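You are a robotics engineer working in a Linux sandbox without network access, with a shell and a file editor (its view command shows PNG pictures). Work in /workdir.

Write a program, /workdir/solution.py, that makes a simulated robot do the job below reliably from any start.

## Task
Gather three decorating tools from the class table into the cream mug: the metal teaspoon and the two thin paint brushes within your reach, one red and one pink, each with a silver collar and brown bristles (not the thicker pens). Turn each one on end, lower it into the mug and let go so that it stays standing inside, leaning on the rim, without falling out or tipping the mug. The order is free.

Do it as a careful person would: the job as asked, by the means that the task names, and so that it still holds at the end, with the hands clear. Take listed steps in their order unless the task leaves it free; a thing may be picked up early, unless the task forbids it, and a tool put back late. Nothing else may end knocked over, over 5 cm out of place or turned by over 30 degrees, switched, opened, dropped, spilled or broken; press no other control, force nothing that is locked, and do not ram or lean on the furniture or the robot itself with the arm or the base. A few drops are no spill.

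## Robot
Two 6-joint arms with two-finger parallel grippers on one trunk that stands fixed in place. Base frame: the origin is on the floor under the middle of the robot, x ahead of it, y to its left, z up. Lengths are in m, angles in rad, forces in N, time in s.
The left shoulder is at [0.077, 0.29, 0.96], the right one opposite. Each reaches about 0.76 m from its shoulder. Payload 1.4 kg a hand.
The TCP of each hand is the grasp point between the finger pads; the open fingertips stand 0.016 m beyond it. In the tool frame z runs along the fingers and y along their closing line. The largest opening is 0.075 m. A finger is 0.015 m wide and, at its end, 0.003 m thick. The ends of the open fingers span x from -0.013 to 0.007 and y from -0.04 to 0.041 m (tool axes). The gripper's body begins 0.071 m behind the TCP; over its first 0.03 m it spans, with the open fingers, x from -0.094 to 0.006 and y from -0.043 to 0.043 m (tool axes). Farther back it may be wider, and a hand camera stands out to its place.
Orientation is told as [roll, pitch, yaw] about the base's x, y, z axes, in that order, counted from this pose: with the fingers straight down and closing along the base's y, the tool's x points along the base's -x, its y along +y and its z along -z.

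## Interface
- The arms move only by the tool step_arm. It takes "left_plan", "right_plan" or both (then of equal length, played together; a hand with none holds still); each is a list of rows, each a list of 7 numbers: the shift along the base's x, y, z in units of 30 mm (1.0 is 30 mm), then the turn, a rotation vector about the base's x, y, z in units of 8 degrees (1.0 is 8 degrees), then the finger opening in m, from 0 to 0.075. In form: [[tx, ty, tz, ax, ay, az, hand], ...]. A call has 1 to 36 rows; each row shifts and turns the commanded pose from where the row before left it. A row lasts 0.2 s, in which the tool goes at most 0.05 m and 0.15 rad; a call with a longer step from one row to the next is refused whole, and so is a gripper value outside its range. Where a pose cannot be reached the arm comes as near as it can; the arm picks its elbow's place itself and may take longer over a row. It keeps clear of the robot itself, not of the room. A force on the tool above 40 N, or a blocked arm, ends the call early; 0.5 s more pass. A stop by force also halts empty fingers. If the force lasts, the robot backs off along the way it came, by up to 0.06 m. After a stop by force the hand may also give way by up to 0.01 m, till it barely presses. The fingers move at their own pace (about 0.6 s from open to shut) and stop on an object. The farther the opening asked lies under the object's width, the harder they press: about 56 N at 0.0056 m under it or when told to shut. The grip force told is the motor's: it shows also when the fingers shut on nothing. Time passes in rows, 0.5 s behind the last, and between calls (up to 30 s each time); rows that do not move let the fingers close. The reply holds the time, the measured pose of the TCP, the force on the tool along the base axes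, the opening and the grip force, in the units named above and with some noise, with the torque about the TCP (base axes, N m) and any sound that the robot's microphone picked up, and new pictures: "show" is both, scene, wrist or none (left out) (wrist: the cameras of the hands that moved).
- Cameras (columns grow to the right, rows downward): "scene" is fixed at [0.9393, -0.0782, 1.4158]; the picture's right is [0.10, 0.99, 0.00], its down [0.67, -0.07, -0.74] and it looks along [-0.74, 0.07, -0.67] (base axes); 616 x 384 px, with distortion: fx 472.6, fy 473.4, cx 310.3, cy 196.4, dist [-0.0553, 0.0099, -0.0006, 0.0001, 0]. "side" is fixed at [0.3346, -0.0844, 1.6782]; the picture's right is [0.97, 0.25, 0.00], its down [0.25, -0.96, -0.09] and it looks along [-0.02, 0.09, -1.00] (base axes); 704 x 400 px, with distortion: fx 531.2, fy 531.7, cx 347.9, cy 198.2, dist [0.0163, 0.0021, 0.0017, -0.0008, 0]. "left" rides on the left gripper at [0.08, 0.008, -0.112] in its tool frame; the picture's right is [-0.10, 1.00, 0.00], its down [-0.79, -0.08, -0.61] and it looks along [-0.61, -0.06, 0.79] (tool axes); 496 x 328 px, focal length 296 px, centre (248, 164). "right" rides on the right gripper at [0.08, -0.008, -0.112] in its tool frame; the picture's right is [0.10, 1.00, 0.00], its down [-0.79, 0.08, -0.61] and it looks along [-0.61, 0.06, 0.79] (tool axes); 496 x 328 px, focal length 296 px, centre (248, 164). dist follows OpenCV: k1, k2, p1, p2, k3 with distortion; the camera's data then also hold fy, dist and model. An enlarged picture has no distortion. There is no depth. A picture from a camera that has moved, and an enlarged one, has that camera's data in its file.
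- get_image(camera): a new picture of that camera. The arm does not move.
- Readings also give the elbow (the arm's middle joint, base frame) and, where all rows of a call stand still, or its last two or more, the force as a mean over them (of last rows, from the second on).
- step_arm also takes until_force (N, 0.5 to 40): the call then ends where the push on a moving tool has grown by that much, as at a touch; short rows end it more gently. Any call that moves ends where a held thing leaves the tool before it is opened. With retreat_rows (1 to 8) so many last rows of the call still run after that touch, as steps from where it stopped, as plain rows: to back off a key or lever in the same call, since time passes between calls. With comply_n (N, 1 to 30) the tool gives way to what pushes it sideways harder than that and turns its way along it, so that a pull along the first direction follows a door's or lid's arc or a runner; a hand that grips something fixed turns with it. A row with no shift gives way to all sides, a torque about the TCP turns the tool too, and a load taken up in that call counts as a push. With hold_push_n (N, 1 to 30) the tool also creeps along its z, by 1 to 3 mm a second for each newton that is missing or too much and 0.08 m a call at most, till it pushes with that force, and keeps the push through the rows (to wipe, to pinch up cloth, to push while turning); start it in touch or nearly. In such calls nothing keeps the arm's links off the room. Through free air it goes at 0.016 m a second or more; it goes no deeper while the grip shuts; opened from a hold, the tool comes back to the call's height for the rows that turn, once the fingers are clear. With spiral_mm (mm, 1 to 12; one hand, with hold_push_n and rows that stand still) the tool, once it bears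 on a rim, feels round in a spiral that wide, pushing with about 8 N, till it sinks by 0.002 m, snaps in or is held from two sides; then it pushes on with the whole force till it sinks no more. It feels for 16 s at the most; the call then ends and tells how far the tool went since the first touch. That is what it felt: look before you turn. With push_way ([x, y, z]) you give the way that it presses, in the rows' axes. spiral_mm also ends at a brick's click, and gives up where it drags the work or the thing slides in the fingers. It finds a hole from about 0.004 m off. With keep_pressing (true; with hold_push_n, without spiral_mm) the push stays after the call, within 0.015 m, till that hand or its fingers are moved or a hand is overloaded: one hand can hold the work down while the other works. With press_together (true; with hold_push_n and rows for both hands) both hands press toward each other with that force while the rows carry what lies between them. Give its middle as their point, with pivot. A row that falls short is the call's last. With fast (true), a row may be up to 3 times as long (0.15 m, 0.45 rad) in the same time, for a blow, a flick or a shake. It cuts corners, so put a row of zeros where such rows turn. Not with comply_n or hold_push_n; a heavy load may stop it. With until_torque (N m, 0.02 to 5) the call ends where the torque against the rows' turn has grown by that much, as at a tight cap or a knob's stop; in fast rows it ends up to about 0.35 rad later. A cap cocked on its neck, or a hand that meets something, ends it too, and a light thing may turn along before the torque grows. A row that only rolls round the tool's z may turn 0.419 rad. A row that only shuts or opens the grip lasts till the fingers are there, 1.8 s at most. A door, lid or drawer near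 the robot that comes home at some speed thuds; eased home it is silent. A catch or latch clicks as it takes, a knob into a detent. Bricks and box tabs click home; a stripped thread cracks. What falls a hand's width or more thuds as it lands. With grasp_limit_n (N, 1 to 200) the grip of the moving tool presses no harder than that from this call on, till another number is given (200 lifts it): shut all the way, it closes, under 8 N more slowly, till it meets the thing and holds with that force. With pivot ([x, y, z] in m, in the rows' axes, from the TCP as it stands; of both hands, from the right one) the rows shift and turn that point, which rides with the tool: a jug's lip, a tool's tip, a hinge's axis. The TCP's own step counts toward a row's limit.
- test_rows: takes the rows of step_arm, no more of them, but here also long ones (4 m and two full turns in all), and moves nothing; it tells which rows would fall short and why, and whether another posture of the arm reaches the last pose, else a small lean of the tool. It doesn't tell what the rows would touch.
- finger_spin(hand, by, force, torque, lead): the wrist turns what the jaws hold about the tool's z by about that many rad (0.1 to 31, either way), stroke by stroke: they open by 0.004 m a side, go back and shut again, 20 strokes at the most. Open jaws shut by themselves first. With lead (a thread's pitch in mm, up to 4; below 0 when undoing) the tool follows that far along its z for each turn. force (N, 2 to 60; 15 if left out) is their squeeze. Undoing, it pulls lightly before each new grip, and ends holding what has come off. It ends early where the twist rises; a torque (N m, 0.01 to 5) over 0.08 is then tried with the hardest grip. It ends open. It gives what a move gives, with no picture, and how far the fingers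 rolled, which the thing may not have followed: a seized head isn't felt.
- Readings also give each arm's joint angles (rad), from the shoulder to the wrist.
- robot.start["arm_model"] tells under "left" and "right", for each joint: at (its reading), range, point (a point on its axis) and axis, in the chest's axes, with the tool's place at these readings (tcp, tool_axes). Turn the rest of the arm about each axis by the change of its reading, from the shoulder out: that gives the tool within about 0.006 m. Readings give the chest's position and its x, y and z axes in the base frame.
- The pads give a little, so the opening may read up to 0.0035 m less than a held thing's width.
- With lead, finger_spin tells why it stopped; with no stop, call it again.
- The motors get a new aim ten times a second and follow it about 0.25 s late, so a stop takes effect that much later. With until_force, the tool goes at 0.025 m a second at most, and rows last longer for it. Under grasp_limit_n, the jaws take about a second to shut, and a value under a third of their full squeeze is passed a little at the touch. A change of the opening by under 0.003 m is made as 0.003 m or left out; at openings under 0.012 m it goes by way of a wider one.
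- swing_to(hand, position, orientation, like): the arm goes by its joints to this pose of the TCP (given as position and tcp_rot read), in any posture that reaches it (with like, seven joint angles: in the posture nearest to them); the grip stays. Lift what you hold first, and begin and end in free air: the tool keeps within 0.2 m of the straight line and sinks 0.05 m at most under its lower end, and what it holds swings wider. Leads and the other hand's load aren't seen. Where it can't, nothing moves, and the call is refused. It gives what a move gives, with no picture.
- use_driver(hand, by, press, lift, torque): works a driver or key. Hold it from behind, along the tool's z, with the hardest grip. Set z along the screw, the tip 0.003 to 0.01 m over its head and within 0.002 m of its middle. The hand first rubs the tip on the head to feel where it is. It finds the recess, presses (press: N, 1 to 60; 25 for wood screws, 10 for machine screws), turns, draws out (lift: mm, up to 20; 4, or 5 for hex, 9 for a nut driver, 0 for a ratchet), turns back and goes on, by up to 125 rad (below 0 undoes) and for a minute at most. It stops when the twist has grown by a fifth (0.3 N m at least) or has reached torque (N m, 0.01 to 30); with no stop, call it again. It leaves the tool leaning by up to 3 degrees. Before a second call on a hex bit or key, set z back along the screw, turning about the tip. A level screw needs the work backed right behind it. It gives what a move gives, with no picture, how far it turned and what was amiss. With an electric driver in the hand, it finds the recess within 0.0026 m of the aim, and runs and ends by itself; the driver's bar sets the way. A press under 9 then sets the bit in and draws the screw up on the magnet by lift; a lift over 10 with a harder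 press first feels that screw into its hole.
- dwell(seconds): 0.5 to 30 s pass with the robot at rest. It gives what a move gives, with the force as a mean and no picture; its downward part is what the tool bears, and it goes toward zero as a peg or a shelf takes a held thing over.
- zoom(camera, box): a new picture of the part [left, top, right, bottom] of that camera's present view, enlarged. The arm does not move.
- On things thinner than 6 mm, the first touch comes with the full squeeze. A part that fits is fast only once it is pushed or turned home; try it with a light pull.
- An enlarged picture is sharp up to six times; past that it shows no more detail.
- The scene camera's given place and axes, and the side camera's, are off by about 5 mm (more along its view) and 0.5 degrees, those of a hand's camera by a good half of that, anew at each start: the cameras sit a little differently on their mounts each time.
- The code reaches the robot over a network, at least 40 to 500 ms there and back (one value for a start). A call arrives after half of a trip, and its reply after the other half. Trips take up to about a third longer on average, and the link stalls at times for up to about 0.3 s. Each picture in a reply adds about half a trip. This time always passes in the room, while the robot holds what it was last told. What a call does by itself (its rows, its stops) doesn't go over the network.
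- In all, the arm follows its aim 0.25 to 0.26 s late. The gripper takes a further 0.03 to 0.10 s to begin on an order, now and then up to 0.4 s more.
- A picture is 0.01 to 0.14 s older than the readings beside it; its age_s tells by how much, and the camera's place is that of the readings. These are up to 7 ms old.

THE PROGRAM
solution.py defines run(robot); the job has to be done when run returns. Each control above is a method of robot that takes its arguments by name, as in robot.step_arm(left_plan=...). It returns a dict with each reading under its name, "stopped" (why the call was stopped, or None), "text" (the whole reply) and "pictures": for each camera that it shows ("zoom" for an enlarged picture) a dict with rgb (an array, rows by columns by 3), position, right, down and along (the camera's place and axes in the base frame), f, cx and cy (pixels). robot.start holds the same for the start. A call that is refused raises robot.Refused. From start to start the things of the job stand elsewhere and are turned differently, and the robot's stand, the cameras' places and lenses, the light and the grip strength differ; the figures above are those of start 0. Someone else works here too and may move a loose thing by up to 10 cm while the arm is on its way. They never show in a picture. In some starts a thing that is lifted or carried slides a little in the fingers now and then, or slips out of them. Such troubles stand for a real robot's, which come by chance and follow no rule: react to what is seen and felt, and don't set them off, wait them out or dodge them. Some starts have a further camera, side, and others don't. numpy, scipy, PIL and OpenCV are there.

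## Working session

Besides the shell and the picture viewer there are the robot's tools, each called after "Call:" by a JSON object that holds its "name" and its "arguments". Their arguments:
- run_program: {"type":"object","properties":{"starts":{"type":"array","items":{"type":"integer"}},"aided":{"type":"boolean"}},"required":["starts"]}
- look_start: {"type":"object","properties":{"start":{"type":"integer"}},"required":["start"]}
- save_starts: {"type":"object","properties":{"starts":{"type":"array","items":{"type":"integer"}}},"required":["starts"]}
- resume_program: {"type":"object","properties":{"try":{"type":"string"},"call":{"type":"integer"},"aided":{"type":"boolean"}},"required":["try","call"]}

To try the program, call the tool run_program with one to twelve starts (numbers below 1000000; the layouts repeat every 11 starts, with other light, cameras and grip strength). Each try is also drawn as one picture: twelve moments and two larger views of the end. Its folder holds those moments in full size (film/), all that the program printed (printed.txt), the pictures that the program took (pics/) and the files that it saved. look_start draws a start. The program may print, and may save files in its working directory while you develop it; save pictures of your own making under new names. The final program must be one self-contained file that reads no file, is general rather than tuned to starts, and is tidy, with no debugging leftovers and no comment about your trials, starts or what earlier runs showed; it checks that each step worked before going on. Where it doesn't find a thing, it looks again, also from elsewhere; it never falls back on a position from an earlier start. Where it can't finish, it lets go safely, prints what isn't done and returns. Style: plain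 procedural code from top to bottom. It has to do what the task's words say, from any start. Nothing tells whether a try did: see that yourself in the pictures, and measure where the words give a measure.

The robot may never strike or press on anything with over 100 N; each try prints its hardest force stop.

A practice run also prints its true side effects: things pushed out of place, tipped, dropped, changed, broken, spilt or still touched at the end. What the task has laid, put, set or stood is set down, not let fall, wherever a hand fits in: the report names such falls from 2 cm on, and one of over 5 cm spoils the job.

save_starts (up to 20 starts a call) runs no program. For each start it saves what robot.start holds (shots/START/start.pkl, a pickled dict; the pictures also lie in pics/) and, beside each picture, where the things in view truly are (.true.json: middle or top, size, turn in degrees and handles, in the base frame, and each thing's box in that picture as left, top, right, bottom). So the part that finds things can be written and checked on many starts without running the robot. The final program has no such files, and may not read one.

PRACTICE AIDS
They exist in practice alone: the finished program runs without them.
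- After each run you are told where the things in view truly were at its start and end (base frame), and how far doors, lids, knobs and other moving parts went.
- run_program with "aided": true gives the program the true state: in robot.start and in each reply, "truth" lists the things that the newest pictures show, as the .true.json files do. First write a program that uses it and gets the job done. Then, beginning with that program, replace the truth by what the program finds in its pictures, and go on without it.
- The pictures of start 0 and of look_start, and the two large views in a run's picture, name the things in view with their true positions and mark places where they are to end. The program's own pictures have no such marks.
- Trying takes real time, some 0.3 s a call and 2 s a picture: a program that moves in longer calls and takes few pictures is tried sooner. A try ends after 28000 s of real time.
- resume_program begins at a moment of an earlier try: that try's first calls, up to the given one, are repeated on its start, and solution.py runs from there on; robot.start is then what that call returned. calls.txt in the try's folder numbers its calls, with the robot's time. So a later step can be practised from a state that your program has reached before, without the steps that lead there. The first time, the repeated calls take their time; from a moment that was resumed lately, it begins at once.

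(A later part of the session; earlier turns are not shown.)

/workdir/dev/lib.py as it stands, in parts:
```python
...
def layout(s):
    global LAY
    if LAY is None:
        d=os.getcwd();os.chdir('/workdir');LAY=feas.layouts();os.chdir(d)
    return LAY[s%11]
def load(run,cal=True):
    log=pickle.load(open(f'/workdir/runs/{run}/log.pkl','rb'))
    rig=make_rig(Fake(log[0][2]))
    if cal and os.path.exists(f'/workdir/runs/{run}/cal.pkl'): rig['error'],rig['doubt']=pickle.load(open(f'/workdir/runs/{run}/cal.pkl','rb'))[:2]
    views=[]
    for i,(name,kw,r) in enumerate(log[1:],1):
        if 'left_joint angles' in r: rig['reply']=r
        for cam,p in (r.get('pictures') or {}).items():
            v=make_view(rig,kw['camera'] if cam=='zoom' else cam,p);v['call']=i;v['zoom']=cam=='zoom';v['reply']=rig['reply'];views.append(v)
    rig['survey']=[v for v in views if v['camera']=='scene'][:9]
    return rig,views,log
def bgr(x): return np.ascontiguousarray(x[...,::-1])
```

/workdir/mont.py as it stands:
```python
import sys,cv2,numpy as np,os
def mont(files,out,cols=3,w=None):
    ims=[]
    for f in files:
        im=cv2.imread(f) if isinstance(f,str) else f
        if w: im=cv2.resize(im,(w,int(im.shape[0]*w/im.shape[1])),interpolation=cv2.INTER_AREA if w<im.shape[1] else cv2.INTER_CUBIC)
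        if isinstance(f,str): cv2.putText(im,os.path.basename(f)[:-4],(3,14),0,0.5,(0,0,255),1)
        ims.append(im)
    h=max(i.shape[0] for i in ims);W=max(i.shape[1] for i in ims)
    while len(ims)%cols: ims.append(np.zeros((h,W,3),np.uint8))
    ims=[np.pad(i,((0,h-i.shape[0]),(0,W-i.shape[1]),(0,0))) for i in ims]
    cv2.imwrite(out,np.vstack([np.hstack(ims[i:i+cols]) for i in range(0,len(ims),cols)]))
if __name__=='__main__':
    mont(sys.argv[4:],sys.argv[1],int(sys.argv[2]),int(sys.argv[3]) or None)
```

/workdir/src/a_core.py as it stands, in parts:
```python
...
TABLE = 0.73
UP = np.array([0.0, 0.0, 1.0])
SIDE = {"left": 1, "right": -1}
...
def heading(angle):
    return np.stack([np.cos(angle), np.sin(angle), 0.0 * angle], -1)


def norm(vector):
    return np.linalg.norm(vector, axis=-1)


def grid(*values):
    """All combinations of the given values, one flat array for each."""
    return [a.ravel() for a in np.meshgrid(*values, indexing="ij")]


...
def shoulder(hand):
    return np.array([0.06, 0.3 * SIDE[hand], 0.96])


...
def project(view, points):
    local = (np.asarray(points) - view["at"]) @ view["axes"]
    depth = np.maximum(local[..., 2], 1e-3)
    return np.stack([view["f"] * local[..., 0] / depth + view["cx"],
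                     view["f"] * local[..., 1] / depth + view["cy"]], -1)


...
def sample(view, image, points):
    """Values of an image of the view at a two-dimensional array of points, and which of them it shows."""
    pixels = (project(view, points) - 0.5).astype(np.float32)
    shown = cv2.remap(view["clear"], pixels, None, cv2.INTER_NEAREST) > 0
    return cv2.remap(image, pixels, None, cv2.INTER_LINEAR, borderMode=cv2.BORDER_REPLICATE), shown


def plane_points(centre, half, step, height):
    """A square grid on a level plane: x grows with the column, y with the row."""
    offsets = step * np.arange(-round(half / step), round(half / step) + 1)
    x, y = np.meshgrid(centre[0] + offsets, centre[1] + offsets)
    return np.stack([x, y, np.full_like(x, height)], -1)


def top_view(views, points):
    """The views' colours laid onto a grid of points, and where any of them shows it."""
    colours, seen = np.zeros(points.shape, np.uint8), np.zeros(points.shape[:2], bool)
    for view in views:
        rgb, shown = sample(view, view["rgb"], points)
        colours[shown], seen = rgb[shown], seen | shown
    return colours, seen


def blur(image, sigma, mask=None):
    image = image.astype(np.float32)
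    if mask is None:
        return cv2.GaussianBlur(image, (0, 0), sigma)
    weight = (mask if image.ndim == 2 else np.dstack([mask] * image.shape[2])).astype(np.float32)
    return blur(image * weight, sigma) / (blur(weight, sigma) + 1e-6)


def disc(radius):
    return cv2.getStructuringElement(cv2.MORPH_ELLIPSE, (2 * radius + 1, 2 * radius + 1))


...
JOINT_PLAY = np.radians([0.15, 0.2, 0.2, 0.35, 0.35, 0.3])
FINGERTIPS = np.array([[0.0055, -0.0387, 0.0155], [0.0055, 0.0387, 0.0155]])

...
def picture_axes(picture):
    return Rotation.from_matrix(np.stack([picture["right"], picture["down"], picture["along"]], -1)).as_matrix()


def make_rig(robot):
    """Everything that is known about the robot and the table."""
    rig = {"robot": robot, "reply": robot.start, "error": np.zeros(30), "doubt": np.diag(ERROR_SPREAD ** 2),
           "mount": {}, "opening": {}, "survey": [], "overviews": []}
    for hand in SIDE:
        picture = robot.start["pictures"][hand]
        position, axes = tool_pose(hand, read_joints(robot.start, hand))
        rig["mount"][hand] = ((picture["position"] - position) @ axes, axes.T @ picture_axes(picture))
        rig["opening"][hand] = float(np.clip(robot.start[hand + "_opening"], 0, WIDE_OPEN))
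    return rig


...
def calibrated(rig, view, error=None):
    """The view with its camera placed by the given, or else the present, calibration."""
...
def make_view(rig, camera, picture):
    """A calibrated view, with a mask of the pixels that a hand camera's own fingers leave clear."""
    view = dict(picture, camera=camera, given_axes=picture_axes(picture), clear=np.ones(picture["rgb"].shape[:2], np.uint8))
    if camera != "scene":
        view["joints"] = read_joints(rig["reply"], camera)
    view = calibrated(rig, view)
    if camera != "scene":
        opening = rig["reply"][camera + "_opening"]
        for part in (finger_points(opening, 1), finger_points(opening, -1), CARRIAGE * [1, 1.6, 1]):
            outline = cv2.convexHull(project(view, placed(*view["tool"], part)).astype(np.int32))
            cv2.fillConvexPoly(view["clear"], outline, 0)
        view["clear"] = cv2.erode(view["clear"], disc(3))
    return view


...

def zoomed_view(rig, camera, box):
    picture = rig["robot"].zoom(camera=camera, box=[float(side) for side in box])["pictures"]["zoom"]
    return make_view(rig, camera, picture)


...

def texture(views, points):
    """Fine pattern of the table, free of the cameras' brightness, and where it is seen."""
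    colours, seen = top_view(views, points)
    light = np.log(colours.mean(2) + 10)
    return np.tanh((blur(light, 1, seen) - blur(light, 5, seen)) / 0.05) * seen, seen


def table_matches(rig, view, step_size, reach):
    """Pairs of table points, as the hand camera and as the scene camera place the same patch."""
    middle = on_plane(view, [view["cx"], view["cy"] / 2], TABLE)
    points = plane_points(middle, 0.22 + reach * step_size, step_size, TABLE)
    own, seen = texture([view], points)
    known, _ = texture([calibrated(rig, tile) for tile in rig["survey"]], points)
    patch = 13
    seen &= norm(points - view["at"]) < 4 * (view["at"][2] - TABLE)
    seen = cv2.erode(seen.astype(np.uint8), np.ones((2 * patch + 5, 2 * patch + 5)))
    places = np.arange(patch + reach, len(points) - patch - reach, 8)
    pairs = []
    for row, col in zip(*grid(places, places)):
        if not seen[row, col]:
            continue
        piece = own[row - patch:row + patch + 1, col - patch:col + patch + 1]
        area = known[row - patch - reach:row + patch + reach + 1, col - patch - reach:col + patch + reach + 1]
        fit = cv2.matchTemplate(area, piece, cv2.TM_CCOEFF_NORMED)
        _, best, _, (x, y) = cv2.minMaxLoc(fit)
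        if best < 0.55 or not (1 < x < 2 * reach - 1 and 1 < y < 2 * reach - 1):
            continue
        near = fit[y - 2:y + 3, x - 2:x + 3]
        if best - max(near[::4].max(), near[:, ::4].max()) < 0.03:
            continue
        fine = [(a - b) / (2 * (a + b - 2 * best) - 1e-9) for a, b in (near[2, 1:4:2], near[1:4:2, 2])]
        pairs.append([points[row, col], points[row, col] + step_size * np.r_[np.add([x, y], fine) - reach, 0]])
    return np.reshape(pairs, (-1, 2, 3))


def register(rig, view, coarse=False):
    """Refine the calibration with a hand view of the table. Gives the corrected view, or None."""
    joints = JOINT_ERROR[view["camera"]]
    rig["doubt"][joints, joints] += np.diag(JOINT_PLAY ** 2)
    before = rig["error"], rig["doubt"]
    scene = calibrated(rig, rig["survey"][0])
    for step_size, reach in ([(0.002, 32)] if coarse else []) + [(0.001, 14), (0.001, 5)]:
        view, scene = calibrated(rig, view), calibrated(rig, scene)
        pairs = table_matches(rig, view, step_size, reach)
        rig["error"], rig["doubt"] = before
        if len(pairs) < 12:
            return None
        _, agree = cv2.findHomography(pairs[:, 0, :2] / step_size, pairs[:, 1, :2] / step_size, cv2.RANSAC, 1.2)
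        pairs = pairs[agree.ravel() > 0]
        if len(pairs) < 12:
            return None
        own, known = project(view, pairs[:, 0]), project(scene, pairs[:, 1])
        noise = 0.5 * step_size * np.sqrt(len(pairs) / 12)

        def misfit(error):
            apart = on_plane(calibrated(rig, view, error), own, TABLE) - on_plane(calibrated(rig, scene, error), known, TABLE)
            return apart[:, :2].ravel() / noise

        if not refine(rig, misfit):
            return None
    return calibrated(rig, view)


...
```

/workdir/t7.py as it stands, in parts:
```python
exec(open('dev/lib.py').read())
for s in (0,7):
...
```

```bash
cd /workdir && python3 - <<'E'
s=open('src/a_core.py').read()
s=s.replace('''def top_view(views, points):
    """The views' colours laid onto a grid of points, and where any of them shows it."""
    colours, seen = np.zeros(points.shape, np.uint8), np.zeros(points.shape[:2], bool)
    for view in views:
        rgb, shown = sample(view, view["rgb"], points)
        colours[shown], seen = rgb[shown], seen | shown
    return colours, seen


''','')
s=s.replace('''"mount": {}, "opening": {}, "survey": [], "overviews": []}''','''"mount": {}, "opening": {}}''')
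s=s.replace('''def zoomed_view(rig, camera, box):
    picture = rig["robot"].zoom(camera=camera, box=[float(side) for side in box])["pictures"]["zoom"]
    return make_view(rig, camera, picture)
''','''def stitched(tiles):
    """Enlarged pictures from one camera joined into one, with their exposures evened out."""
    size, f = np.array(tiles[0]["rgb"].shape[1::-1]), tiles[0]["f"]
    corners = np.array([(np.outer([0, 1], size) - [tile["cx"], tile["cy"]]) * f / tile["f"] for tile in tiles])
    low = corners.min((0, 1))
    width, height = np.ceil(corners.max((0, 1)) - low).astype(int)
    ramp = np.outer(*(np.minimum(np.arange(n), np.arange(n)[::-1]) + 0.5 for n in size[::-1]))
    total, weight = np.zeros((height, width, 3), np.float32), np.zeros((height, width, 1), np.float32)
    for tile, corner in zip(tiles, corners):
        scale = f / tile["f"]
        placing = np.c_[scale * np.eye(2), corner[0] - low + (scale - 1) / 2]
        rgb = cv2.warpAffine(tile["rgb"].astype(np.float32), placing, (width, height), borderMode=cv2.BORDER_REPLICATE)
        share = cv2.warpAffine(ramp.astype(np.float32), placing, (width, height))[..., None]
        both = (share * weight)[..., 0] > 0
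        gain = np.median((total[both] / weight[both] + 1) / (rgb[both] + 1), 0) if both.any() else 1
        total, weight = total + gain * rgb * share, weight + share
    return dict(tiles[0], rgb=total / (weight + 1e-6), cx=-low[0], cy=-low[1], filled=weight[..., 0] > 0.1)


def scene_view(rig, points):
    """A sharp picture from the scene camera that covers the points, as far as it sees them."""
    whole = make_view(rig, "scene", rig["robot"].start["pictures"]["scene"])
    size, pixels = np.array(whole["rgb"].shape[1::-1]), project(whole, points)
    part = size / np.clip(norm(points.mean(0) - whole["at"]) / whole["f"] / SHARPNESS, 1, 6)
    spare = np.maximum(part - np.ptp(pixels, axis=0), 0) / 2
    first, last = np.clip([pixels.min(0) - spare, pixels.max(0) + spare - part], 0, size - part)
    counts = np.ceil((last - first) / (0.88 * part) - 0.05).astype(int) + 1
    corners = np.stack(grid(*map(np.linspace, first, last, counts)), -1)
    tiles = [rig["robot"].zoom(camera="scene", box=np.r_[corner, corner + part].tolist())["pictures"]["zoom"]
             for corner in corners]
    return make_view(rig, "scene", stitched(tiles))
''')
s=s.replace('''    view = dict(picture, camera=camera, given_axes=picture_axes(picture), clear=np.ones(picture["rgb"].shape[:2], np.uint8))
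''','''    clear = picture.get("filled", np.ones(picture["rgb"].shape[:2])).astype(np.uint8)
    view = dict(picture, camera=camera, given_axes=picture_axes(picture), clear=clear, rgb=picture["rgb"].astype(np.float32))
''')
s=s.replace('''def texture(views, points):''','''def texture(view, points):''').replace('''colours, seen = top_view(views, points)''','''colours, seen = sample(view, view["rgb"], points)''')
s=s.replace('texture([view], points)','texture(view, points)').replace('texture([calibrated(rig, tile) for tile in rig["survey"]], points)','texture(calibrated(rig, rig["survey"]), points)').replace('rig["survey"][0]','rig["survey"]')
s=s.replace('''FINGERTIPS = np''','''SHARPNESS = 0.00075
FINGERTIPS = np''')
open('src/a_core.py','w').write(s)
s=open('dev/lib.py').read()
s=s.replace("rig['survey']=[v for v in views if v['camera']=='scene'][:9]","z=[]\n    for name,kw,r in log[1:]:\n        if name=='zoom': z.append(r['pictures']['zoom'])\n        elif z: break\n    rig['survey']=make_view(rig,'scene',stitched(z))")
s=s.replace("def bgr(x): return np.ascontiguousarray(x[...,::-1])","def bgr(x): return np.ascontiguousarray(np.clip(x[...,::-1],0,255).astype(np.uint8))")
open('dev/lib.py','w').write(s)
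E
cat > src/b_vision.py <<'E'
# ----------------------------------------------------------- seeing the tools
# A tool's pose is the place of its tail end and the unit vector toward its head.

LENGTH = {"teaspoon": 0.140, "red brush": 0.135, "pink brush": 0.155}
LYING_HEIGHT = {"teaspoon": TABLE + 0.009, "red brush": TABLE + 0.0035, "pink brush": TABLE + 0.0035}
PAINT, REDNESS, BRISTLE, METAL = range(4)


def soft(value, low, high):
    return np.clip((value - low) / (high - low), 0, 1)


def with_marks(view, spot):
    """The view with maps of how much each pixel looks like paint, red, bristles and bare steel."""
    millimetre = 0.001 * view["f"] / norm(spot - view["at"])
    red, green, blue = np.log(blur(view["rgb"], 0.6) + 10).transpose(2, 0, 1)
    light = (red + green + blue) / 3
    paint = soft(np.minimum(red - green, red + blue - 2 * green), 0.08, 0.35)
    bristle = soft(red - green, 0.15, 0.35) * soft(green - blue, 0.2, 0.5)
    span = 2 * int(22 * millimetre) + 1
    ground = blur(cv2.morphologyEx(cv2.medianBlur(light, 5), cv2.MORPH_CLOSE, np.ones((span, span))), 4 * millimetre)
    glint = blur(np.abs(light - blur(light, 2 * millimetre)), 1.2 * millimetre)
    tint = blur(np.dstack([red - green, green - blue]), millimetre)
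    neutral = soft(tint[..., 0], -0.16, -0.06) * soft(tint[..., 0], 0.3, 0.18) * soft(tint[..., 1], 0.55, 0.35)
    metal = neutral * soft(blur(ground - light, 0.8 * millimetre) + 3 * glint, 0.15, 1.0)
    return dict(view, marks=np.dstack([paint, red - green, bristle, metal]).astype(np.float32))


def tool_parts(name):
    """Each part's mark, its stations along the tool, how far aside its inside and its surround lie, and its sign."""
    length = LENGTH[name]
    if name == "teaspoon":
        return [(METAL, np.linspace(0.004, 0.088, 15), 0.0, 0.009, 1),
                (METAL, np.linspace(0.105, 0.131, 5), 0.007, 0.02, 1),
                (METAL, np.array([-0.008, -0.004, length + 0.005, length + 0.009]), 0.0, 0.02, -1)]
    return [(PAINT, np.linspace(0.003, length - 0.037, 16), 0.0, 0.007, 1),
            (BRISTLE, length - np.array([0.009, 0.006]), 0.0, 0.007, 1),
            (PAINT, np.r_[-0.008, -0.003, length - np.array([0.031, 0.025, 0.019])], 0.0, 0.02, -1)]


def likeness(view, name, tails, ways, in_sight=None):
    """How well a marked view shows the tool in each of the poses, from 0 to 1."""
    across = np.cross(tails - view["at"], ways)
    across /= norm(across)[:, None]
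    result = np.ones(len(tails))
    for mark, stations, inside, outside, sign in tool_parts(name):
        spine = tails[:, None] + stations[:, None] * ways[:, None]
        points = spine[:, :, None] + np.array([-inside, inside, -outside, outside])[:, None] * across[:, None, None]
        values, shown = sample(view, view["marks"], points.reshape(len(tails), -1, 3))
        values, shown = values.reshape(len(tails), -1, 4, 4), shown.reshape(len(tails), -1, 4)
        seen = shown[..., :2].all(-1) if in_sight is None else shown[..., :2].all(-1) & in_sight(spine)
        contrast = values[..., :2, mark].mean(-1) - (values[..., 2:, mark] * shown[..., 2:]).max(-1)
        evidence = contrast if sign > 0 else 1 - np.maximum(contrast, 0)
        if mark == BRISTLE:
            evidence = 0.6 + 0.4 * evidence
        if mark == PAINT and sign > 0:
            redder = soft(values[..., 0, REDNESS].max(1), 0.75, 0.95)
            evidence = evidence * (0.6 + 0.4 * (redder if name == "red brush" else 1 - redder))[:, None]
        unseen = 0.3 if sign > 0 and mark != BRISTLE else 0.8
        result *= np.maximum(np.where(seen, evidence, unseen).mean(1), 0)
    return result


def best_fit(score, guesses, steps, keep=6):
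    """Improve the best few guesses on ever finer grids; gives the best values and their score."""
    scores = np.concatenate([score(guesses[i:i + 4000]) for i in range(0, len(guesses), 4000)])
    nudges = np.stack(grid(*[[0, -2, -1, 1, 2]] * len(steps)), -1) * steps
    found = []
    for _ in range(keep):
        values = guesses[scores.argmax()]
        scores[(np.abs(guesses - values) < 5 * np.array(steps)).all(1)] = -1
        for scale in (1, 0.5, 0.25):
            tried = score(values + scale * nudges)
            values = values + scale * nudges[tried.argmax()]
        found.append((values, tried.max()))
    return max(found, key=lambda fit: fit[1])


def find_lying(view, name, centre, half):
    """The tool on the table within a square: its tail, its way and its likeness."""
    view = with_marks(view, centre)
    height, length = LYING_HEIGHT[name], LENGTH[name]
    points = plane_points(centre, half, 0.002, height)
    marks, seen = sample(view, view["marks"], points)
    if name == "teaspoon":
        anchor, mark = length - 0.023, blur(marks[..., METAL] * seen, 3) - blur(marks[..., METAL] * seen, 9)
        likely = (mark > 0.12) & (mark > cv2.dilate(mark, disc(5)) - 0.02)
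    else:
        anchor, mark = length / 2, marks[..., PAINT] * seen
        likely = (mark > 0.6) & (cv2.blur(mark, (9, 9)) < 0.55)
    likely &= within_reach(points)
    if not likely.any():
        return None, None, 0.0
    spots = points[likely][np.argsort(-mark[likely])[:1200]]
    index, angle = grid(np.arange(len(spots)), np.radians(np.arange(0, 360, 4)))

    def poses(values):
        ways = heading(values[:, 2])
        return np.c_[values[:, :2], np.full(len(values), height)] - anchor * ways, ways

    values, score = best_fit(lambda v: likeness(view, name, *poses(v)), np.c_[spots[index, :2], angle], [0.0015, 0.0015, 0.025])
    tails, ways = poses(values[None])
    return tails[0], ways[0], score


def within_reach(points):
    return np.minimum(*(norm(points - shoulder(hand)) for hand in SIDE)) < 0.8
E
cat > t8.py <<'E'
exec(open('dev/lib.py').read())
K={'teaspoon':'spoon','red brush':'red','pink brush':'pink'}
ims=[]
for s in range(12):
    rig,views,log=load(f'006_start{s}')
    v=rig['survey'];txt=''
    for name,k in K.items():
        c,u,L=layout(s)[k];t=time.time()
        tail,way,sc=find_lying(v,name,np.array([0.5,0,TABLE]),0.5)
        txt+=f" | {k} {sc:.2f} {((tail+way*L/2-c)*1000).round()[:2]} {np.degrees(np.arctan2(np.cross(u,way)[2],u@way)):.1f} t{time.time()-t:.1f}"
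    print(s,txt)
    if s in(1,7,9):
        m=with_marks(v,np.array([0.5,0,TABLE]))['marks']
        ims+=[bgr(v['rgb']),bgr(m[...,[0,3,2]]*255)]
mont(ims,'v/m.png',2,900)
E
python3 t8.py
```

```text
0  | spoon 0.78 [-10.   2.] 1.0 t1.2 | red 0.83 [-14.   3.] 2.1 t0.5 | pink 0.89 [-15.   3.] 1.4 t0.6
1  | spoon 0.65 [-7.  2.] -0.8 t1.5 | red 0.72 [-8. -1.] -0.6 t0.7 | pink 0.89 [-4. -0.] 0.6 t0.7
2  | spoon 0.46 [9. 6.] 1.1 t1.3 | red 0.64 [-2.  4.] 1.1 t0.5 | pink 0.83 [0. 7.] 1.2 t0.5
3  | spoon 0.54 [2. 2.] 1.8 t1.4 | red 1.00 [-2. -3.] 0.9 t0.6 | pink 0.97 [ 0. -5.] 1.1 t0.5
4  | spoon 0.45 [-2. -1.] 2.0 t1.4 | red 0.82 [-1. -1.] 1.0 t0.6 | pink 0.90 [-1. -1.] 0.1 t0.5
5  | spoon 0.58 [ 9. 14.] 3.0 t1.4 | red 0.95 [3. 7.] 0.2 t0.6 | pink 0.97 [3. 5.] 1.8 t0.6
6  | spoon 0.73 [-1. -4.] -0.8 t1.4 | red 0.57 [ 7. -7.] 0.0 t0.5 | pink 0.76 [10. -6.] 0.1 t0.5
7  | spoon 0.43 [-133.  189.] 177.6 t1.1 | red 0.52 [-15. -21.] 179.3 t0.4 | pink 0.97 [10.  1.] 0.4 t0.5
8  | spoon 0.52 [-4. -1.] 4.0 t1.6 | red 0.60 [22. -1.] -178.3 t0.7 | pink 0.71 [103. -24.] 122.9 t0.6
9  | spoon 0.72 [2. 8.] -0.7 t1.3 | red 0.48 [2. 8.] -0.4 t0.4 | pink 0.81 [4. 7.] 0.4 t0.5
10  | spoon 0.68 [-5. -0.] 0.0 t1.4 | red 0.62 [-8.  2.] -0.4 t0.5 | pink 0.71 [-12.   1.] -0.5 t0.5
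11  | spoon 0.80 [-7. -2.] 1.4 t1.4 | red 0.53 [-35. -26.] -178.6 t0.6 | pink 0.96 [-15.   1.] 1.4 t0.6
```

View /workdir/v/m.png

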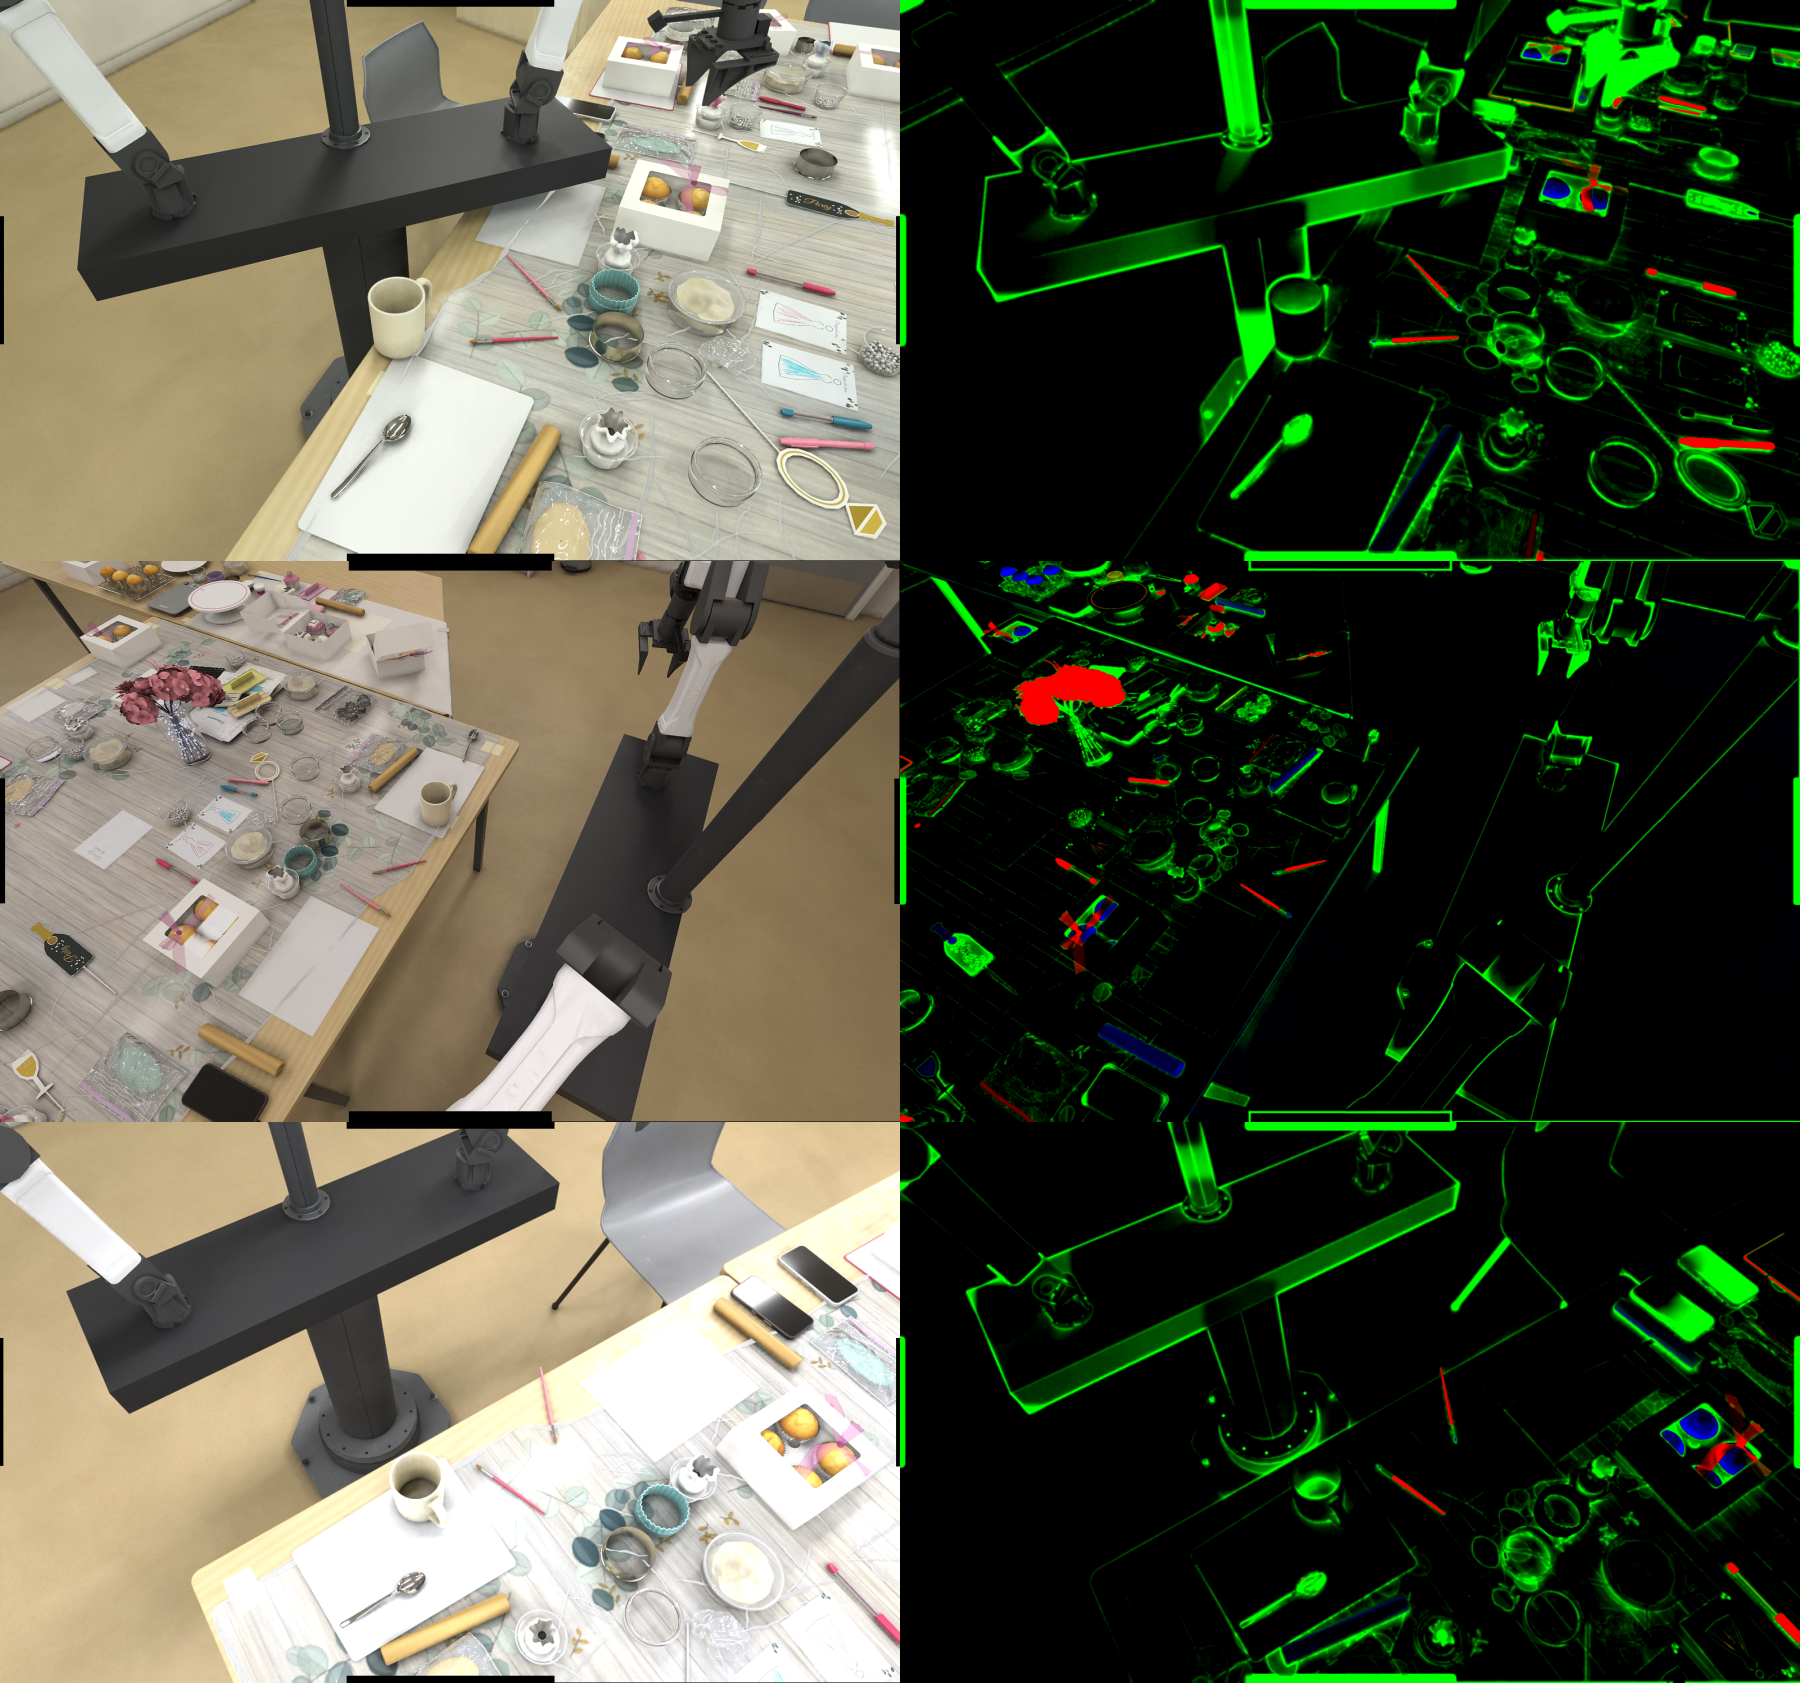

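```bash
cd /workdir && cat > t9.py <<'E'
exec(open('dev/lib.py').read())
import matplotlib; matplotlib.use('Agg'); import matplotlib.pyplot as plt
fig,ax=plt.subplots(4,2,figsize=(16,11))
for s in range(12):
    rig,views,log=load(f'006_start{s}')
    for v in [rig['survey']]+[v for v in views if v['camera']=='left']:
      for j,k in enumerate(('red','pink')):
        c,u,L=layout(s)[k];n=np.cross(UP,u)
        a,b=np.meshgrid(np.arange(-0.1,0.1,0.001),np.arange(-0.02,0.0201,0.0005))
        P=c+a[...,None]*u+b[...,None]*n
        im,seen=sample(v,np.log(blur(v['rgb'],0.6)+10),P)
        m=np.minimum(im[...,0]-im[...,1],im[...,0]+im[...,2]-2*im[...,1])
        r1=m[:,55:80].mean(1).argmax();r2=m[:,90:115].mean(1).argmax()
        rows=np.clip(np.round(r1+(r2-r1)*(np.arange(200)-67)/35).astype(int),0,80);cols=np.arange(200)
        if seen[rows,cols][30:170].mean()<0.98: continue
        p=im[rows,cols];mm=m[rows,cols];e=np.nonzero(mm>0.5*np.median(mm[90:115]))[0];e=e[e<160].max()
        x=cols-e;col='b' if v['camera']=='scene' else 'r'
        ax[0,j].plot(x,p[:,0]-p[:,1],col,lw=.5);ax[1,j].plot(x,p[:,1]-p[:,2],col,lw=.5);ax[2,j].plot(x,mm,col,lw=.5)
        ax[3,j].plot(x,np.median(im[...,1],0)-p[:,1],col,lw=.5)
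for a in ax.ravel(): a.grid();a.set_xlim(-135,50)
plt.tight_layout();plt.savefig('v/m.png',dpi=90)
E
python3 t9.py
```

```text
Traceback (most recent call last):
  File "/workdir/t9.py", line 2, in <module>
    import matplotlib; matplotlib.use('Agg'); import matplotlib.pyplot as plt
    ^^^^^^^^^^^^^^^^^
ModuleNotFoundError: No module named 'matplotlib'
```

View /workdir/v/m.png

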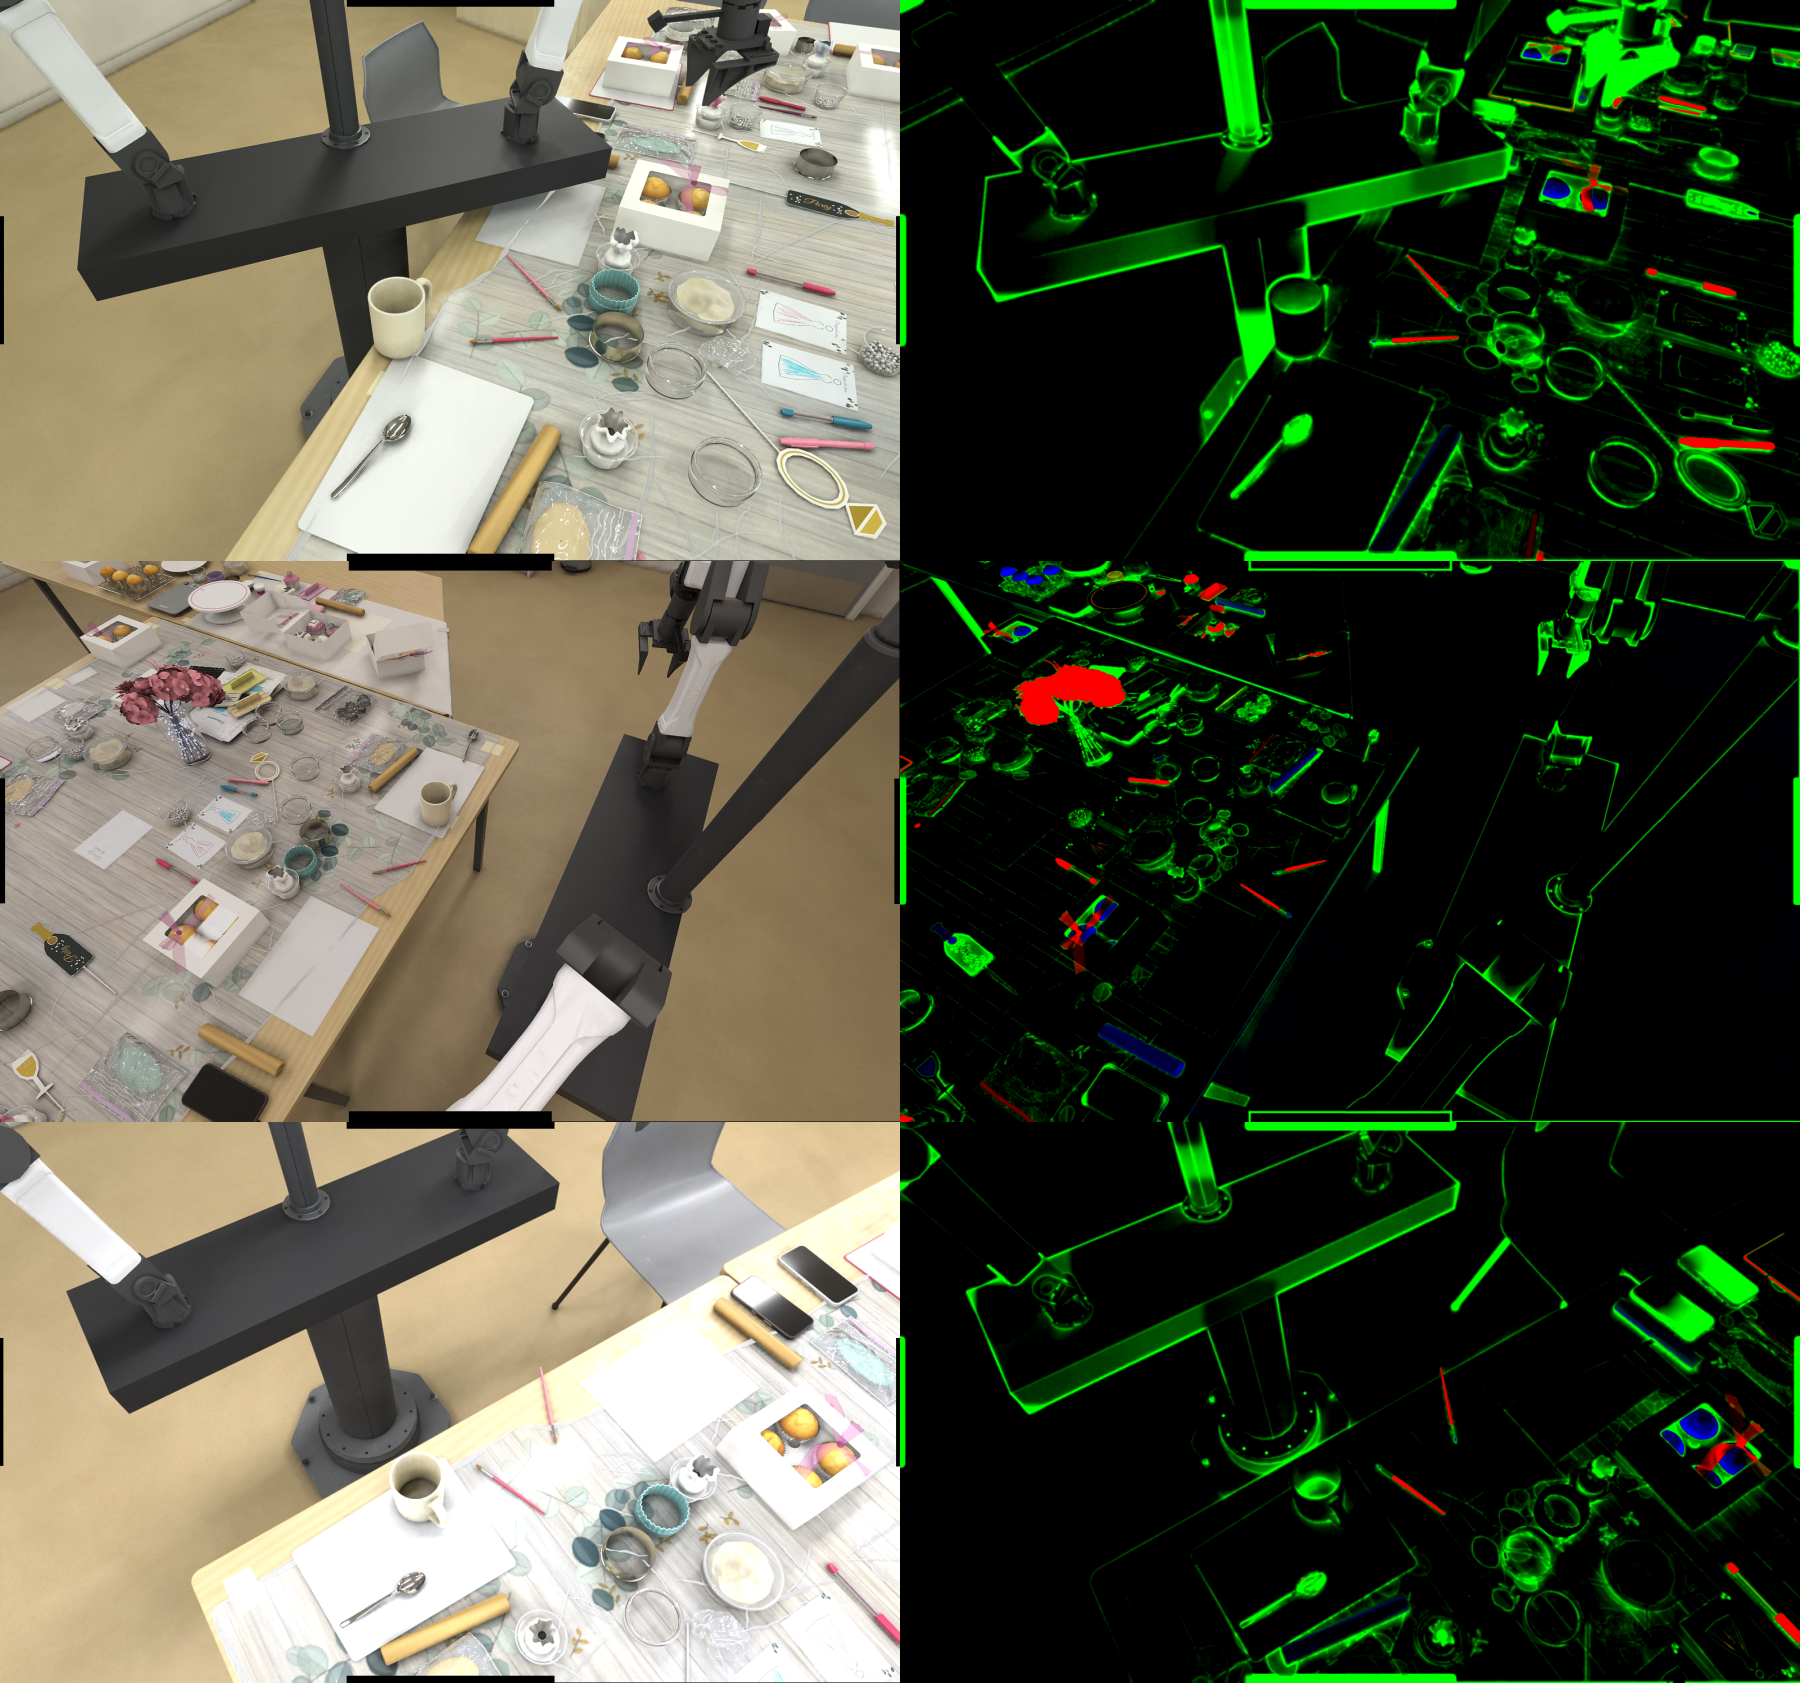

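```bash
cd /workdir && cat > t9.py <<'E'
exec(open('dev/lib.py').read())
R={}
for s in range(12):
    rig,views,log=load(f'006_start{s}')
    for v in [rig['survey']]+[v for v in views if v['camera']=='left']:
      for j,k in enumerate(('red','pink')):
        c,u,L=layout(s)[k];n=np.cross(UP,u)
        a,b=np.meshgrid(np.arange(-0.1,0.1,0.001),np.arange(-0.02,0.0201,0.0005))
        P=c+a[...,None]*u+b[...,None]*n
        im,seen=sample(v,np.log(blur(v['rgb'],0.6)+10),P)
        m=np.minimum(im[...,0]-im[...,1],im[...,0]+im[...,2]-2*im[...,1])
        r1=m[:,55:80].mean(1).argmax();r2=m[:,90:115].mean(1).argmax()
        rows=np.clip(np.round(r1+(r2-r1)*(np.arange(200)-67)/35).astype(int),0,80);cols=np.arange(200)
        if seen[rows,cols][30:170].mean()<0.98: continue
        p=im[rows,cols];mm=m[rows,cols];e=np.nonzero(mm>0.5*np.median(mm[90:115]))[0];e=e[e<160].max()
        bg=np.median(im,(0,1));th=p[e-50:e-5].mean(0);br=p[e+25:e+30].mean(0);t0=e-(101 if k=='red' else 121);tl=mm[t0+3:t0+20].mean()
        R.setdefault((k,v['camera']),[]).append([th[0]-th[1],th[1]-th[2],bg[1]-th[1],bg[0]-bg[1],bg[1]-bg[2],br[0]-br[1],br[1]-br[2],tl,mm[e+4:e+18].mean()])
print('r-g g-b dark bgrg bggb br_rg br_gb tail collar')
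for k,a in R.items(): print(k,len(a));print(np.percentile(a,[0,15,50,85,100],axis=0).round(2))
E
python3 t9.py
```

```text
r-g g-b dark bgrg bggb br_rg br_gb tail collar
('red', 'scene') 12
[[ 0.7  -0.3   0.73 -0.06 -0.03  0.07  0.12  0.61 -0.13]
 [ 0.82 -0.26  0.78 -0.02  0.01  0.12  0.15  0.64 -0.11]
 [ 0.85 -0.2   0.93  0.03  0.07  0.23  0.36  0.76 -0.05]
 [ 0.97 -0.17  1.05  0.06  0.2   0.3   0.47  0.8  -0.03]
 [ 1.   -0.14  1.08  0.09  0.23  0.35  0.59  0.88  0.  ]]
('pink', 'scene') 12
[[ 0.41 -0.14  0.2  -0.02  0.04  0.08  0.1   0.31 -0.16]
 [ 0.46 -0.1   0.29  0.01  0.07  0.12  0.16  0.38 -0.11]
 [ 0.5  -0.04  0.41  0.06  0.1   0.19  0.29  0.42 -0.06]
 [ 0.53 -0.02  0.53  0.09  0.22  0.28  0.51  0.49 -0.03]
 [ 0.57 -0.02  0.62  0.12  0.26  0.33  0.56  0.51 -0.02]]
('pink', 'left') 19
[[ 0.42 -0.08  0.13  0.02  0.08  0.06  0.09  0.23 -0.1 ]
 [ 0.45 -0.07  0.16  0.03  0.09  0.17  0.25  0.3  -0.09]
 [ 0.48 -0.03  0.23  0.07  0.12  0.22  0.39  0.39 -0.05]
 [ 0.49 -0.02  0.37  0.1   0.15  0.3   0.46  0.43 -0.03]
 [ 0.49 -0.02  0.54  0.13  0.26  0.33  0.49  0.48 -0.01]]
('red', 'left') 15
[[ 0.69 -0.19  0.56 -0.02  0.01  0.15  0.2   0.33 -0.13]
 [ 0.73 -0.17  0.64 -0.01  0.06  0.17  0.28  0.51 -0.09]
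 [ 0.78 -0.16  0.68  0.04  0.09  0.23  0.36  0.63 -0.07]
 [ 0.85 -0.13  0.79  0.07  0.2   0.31  0.47  0.66 -0.03]
 [ 0.88 -0.1   0.93  0.09  0.23  0.33  0.58  0.74  0.  ]]
```

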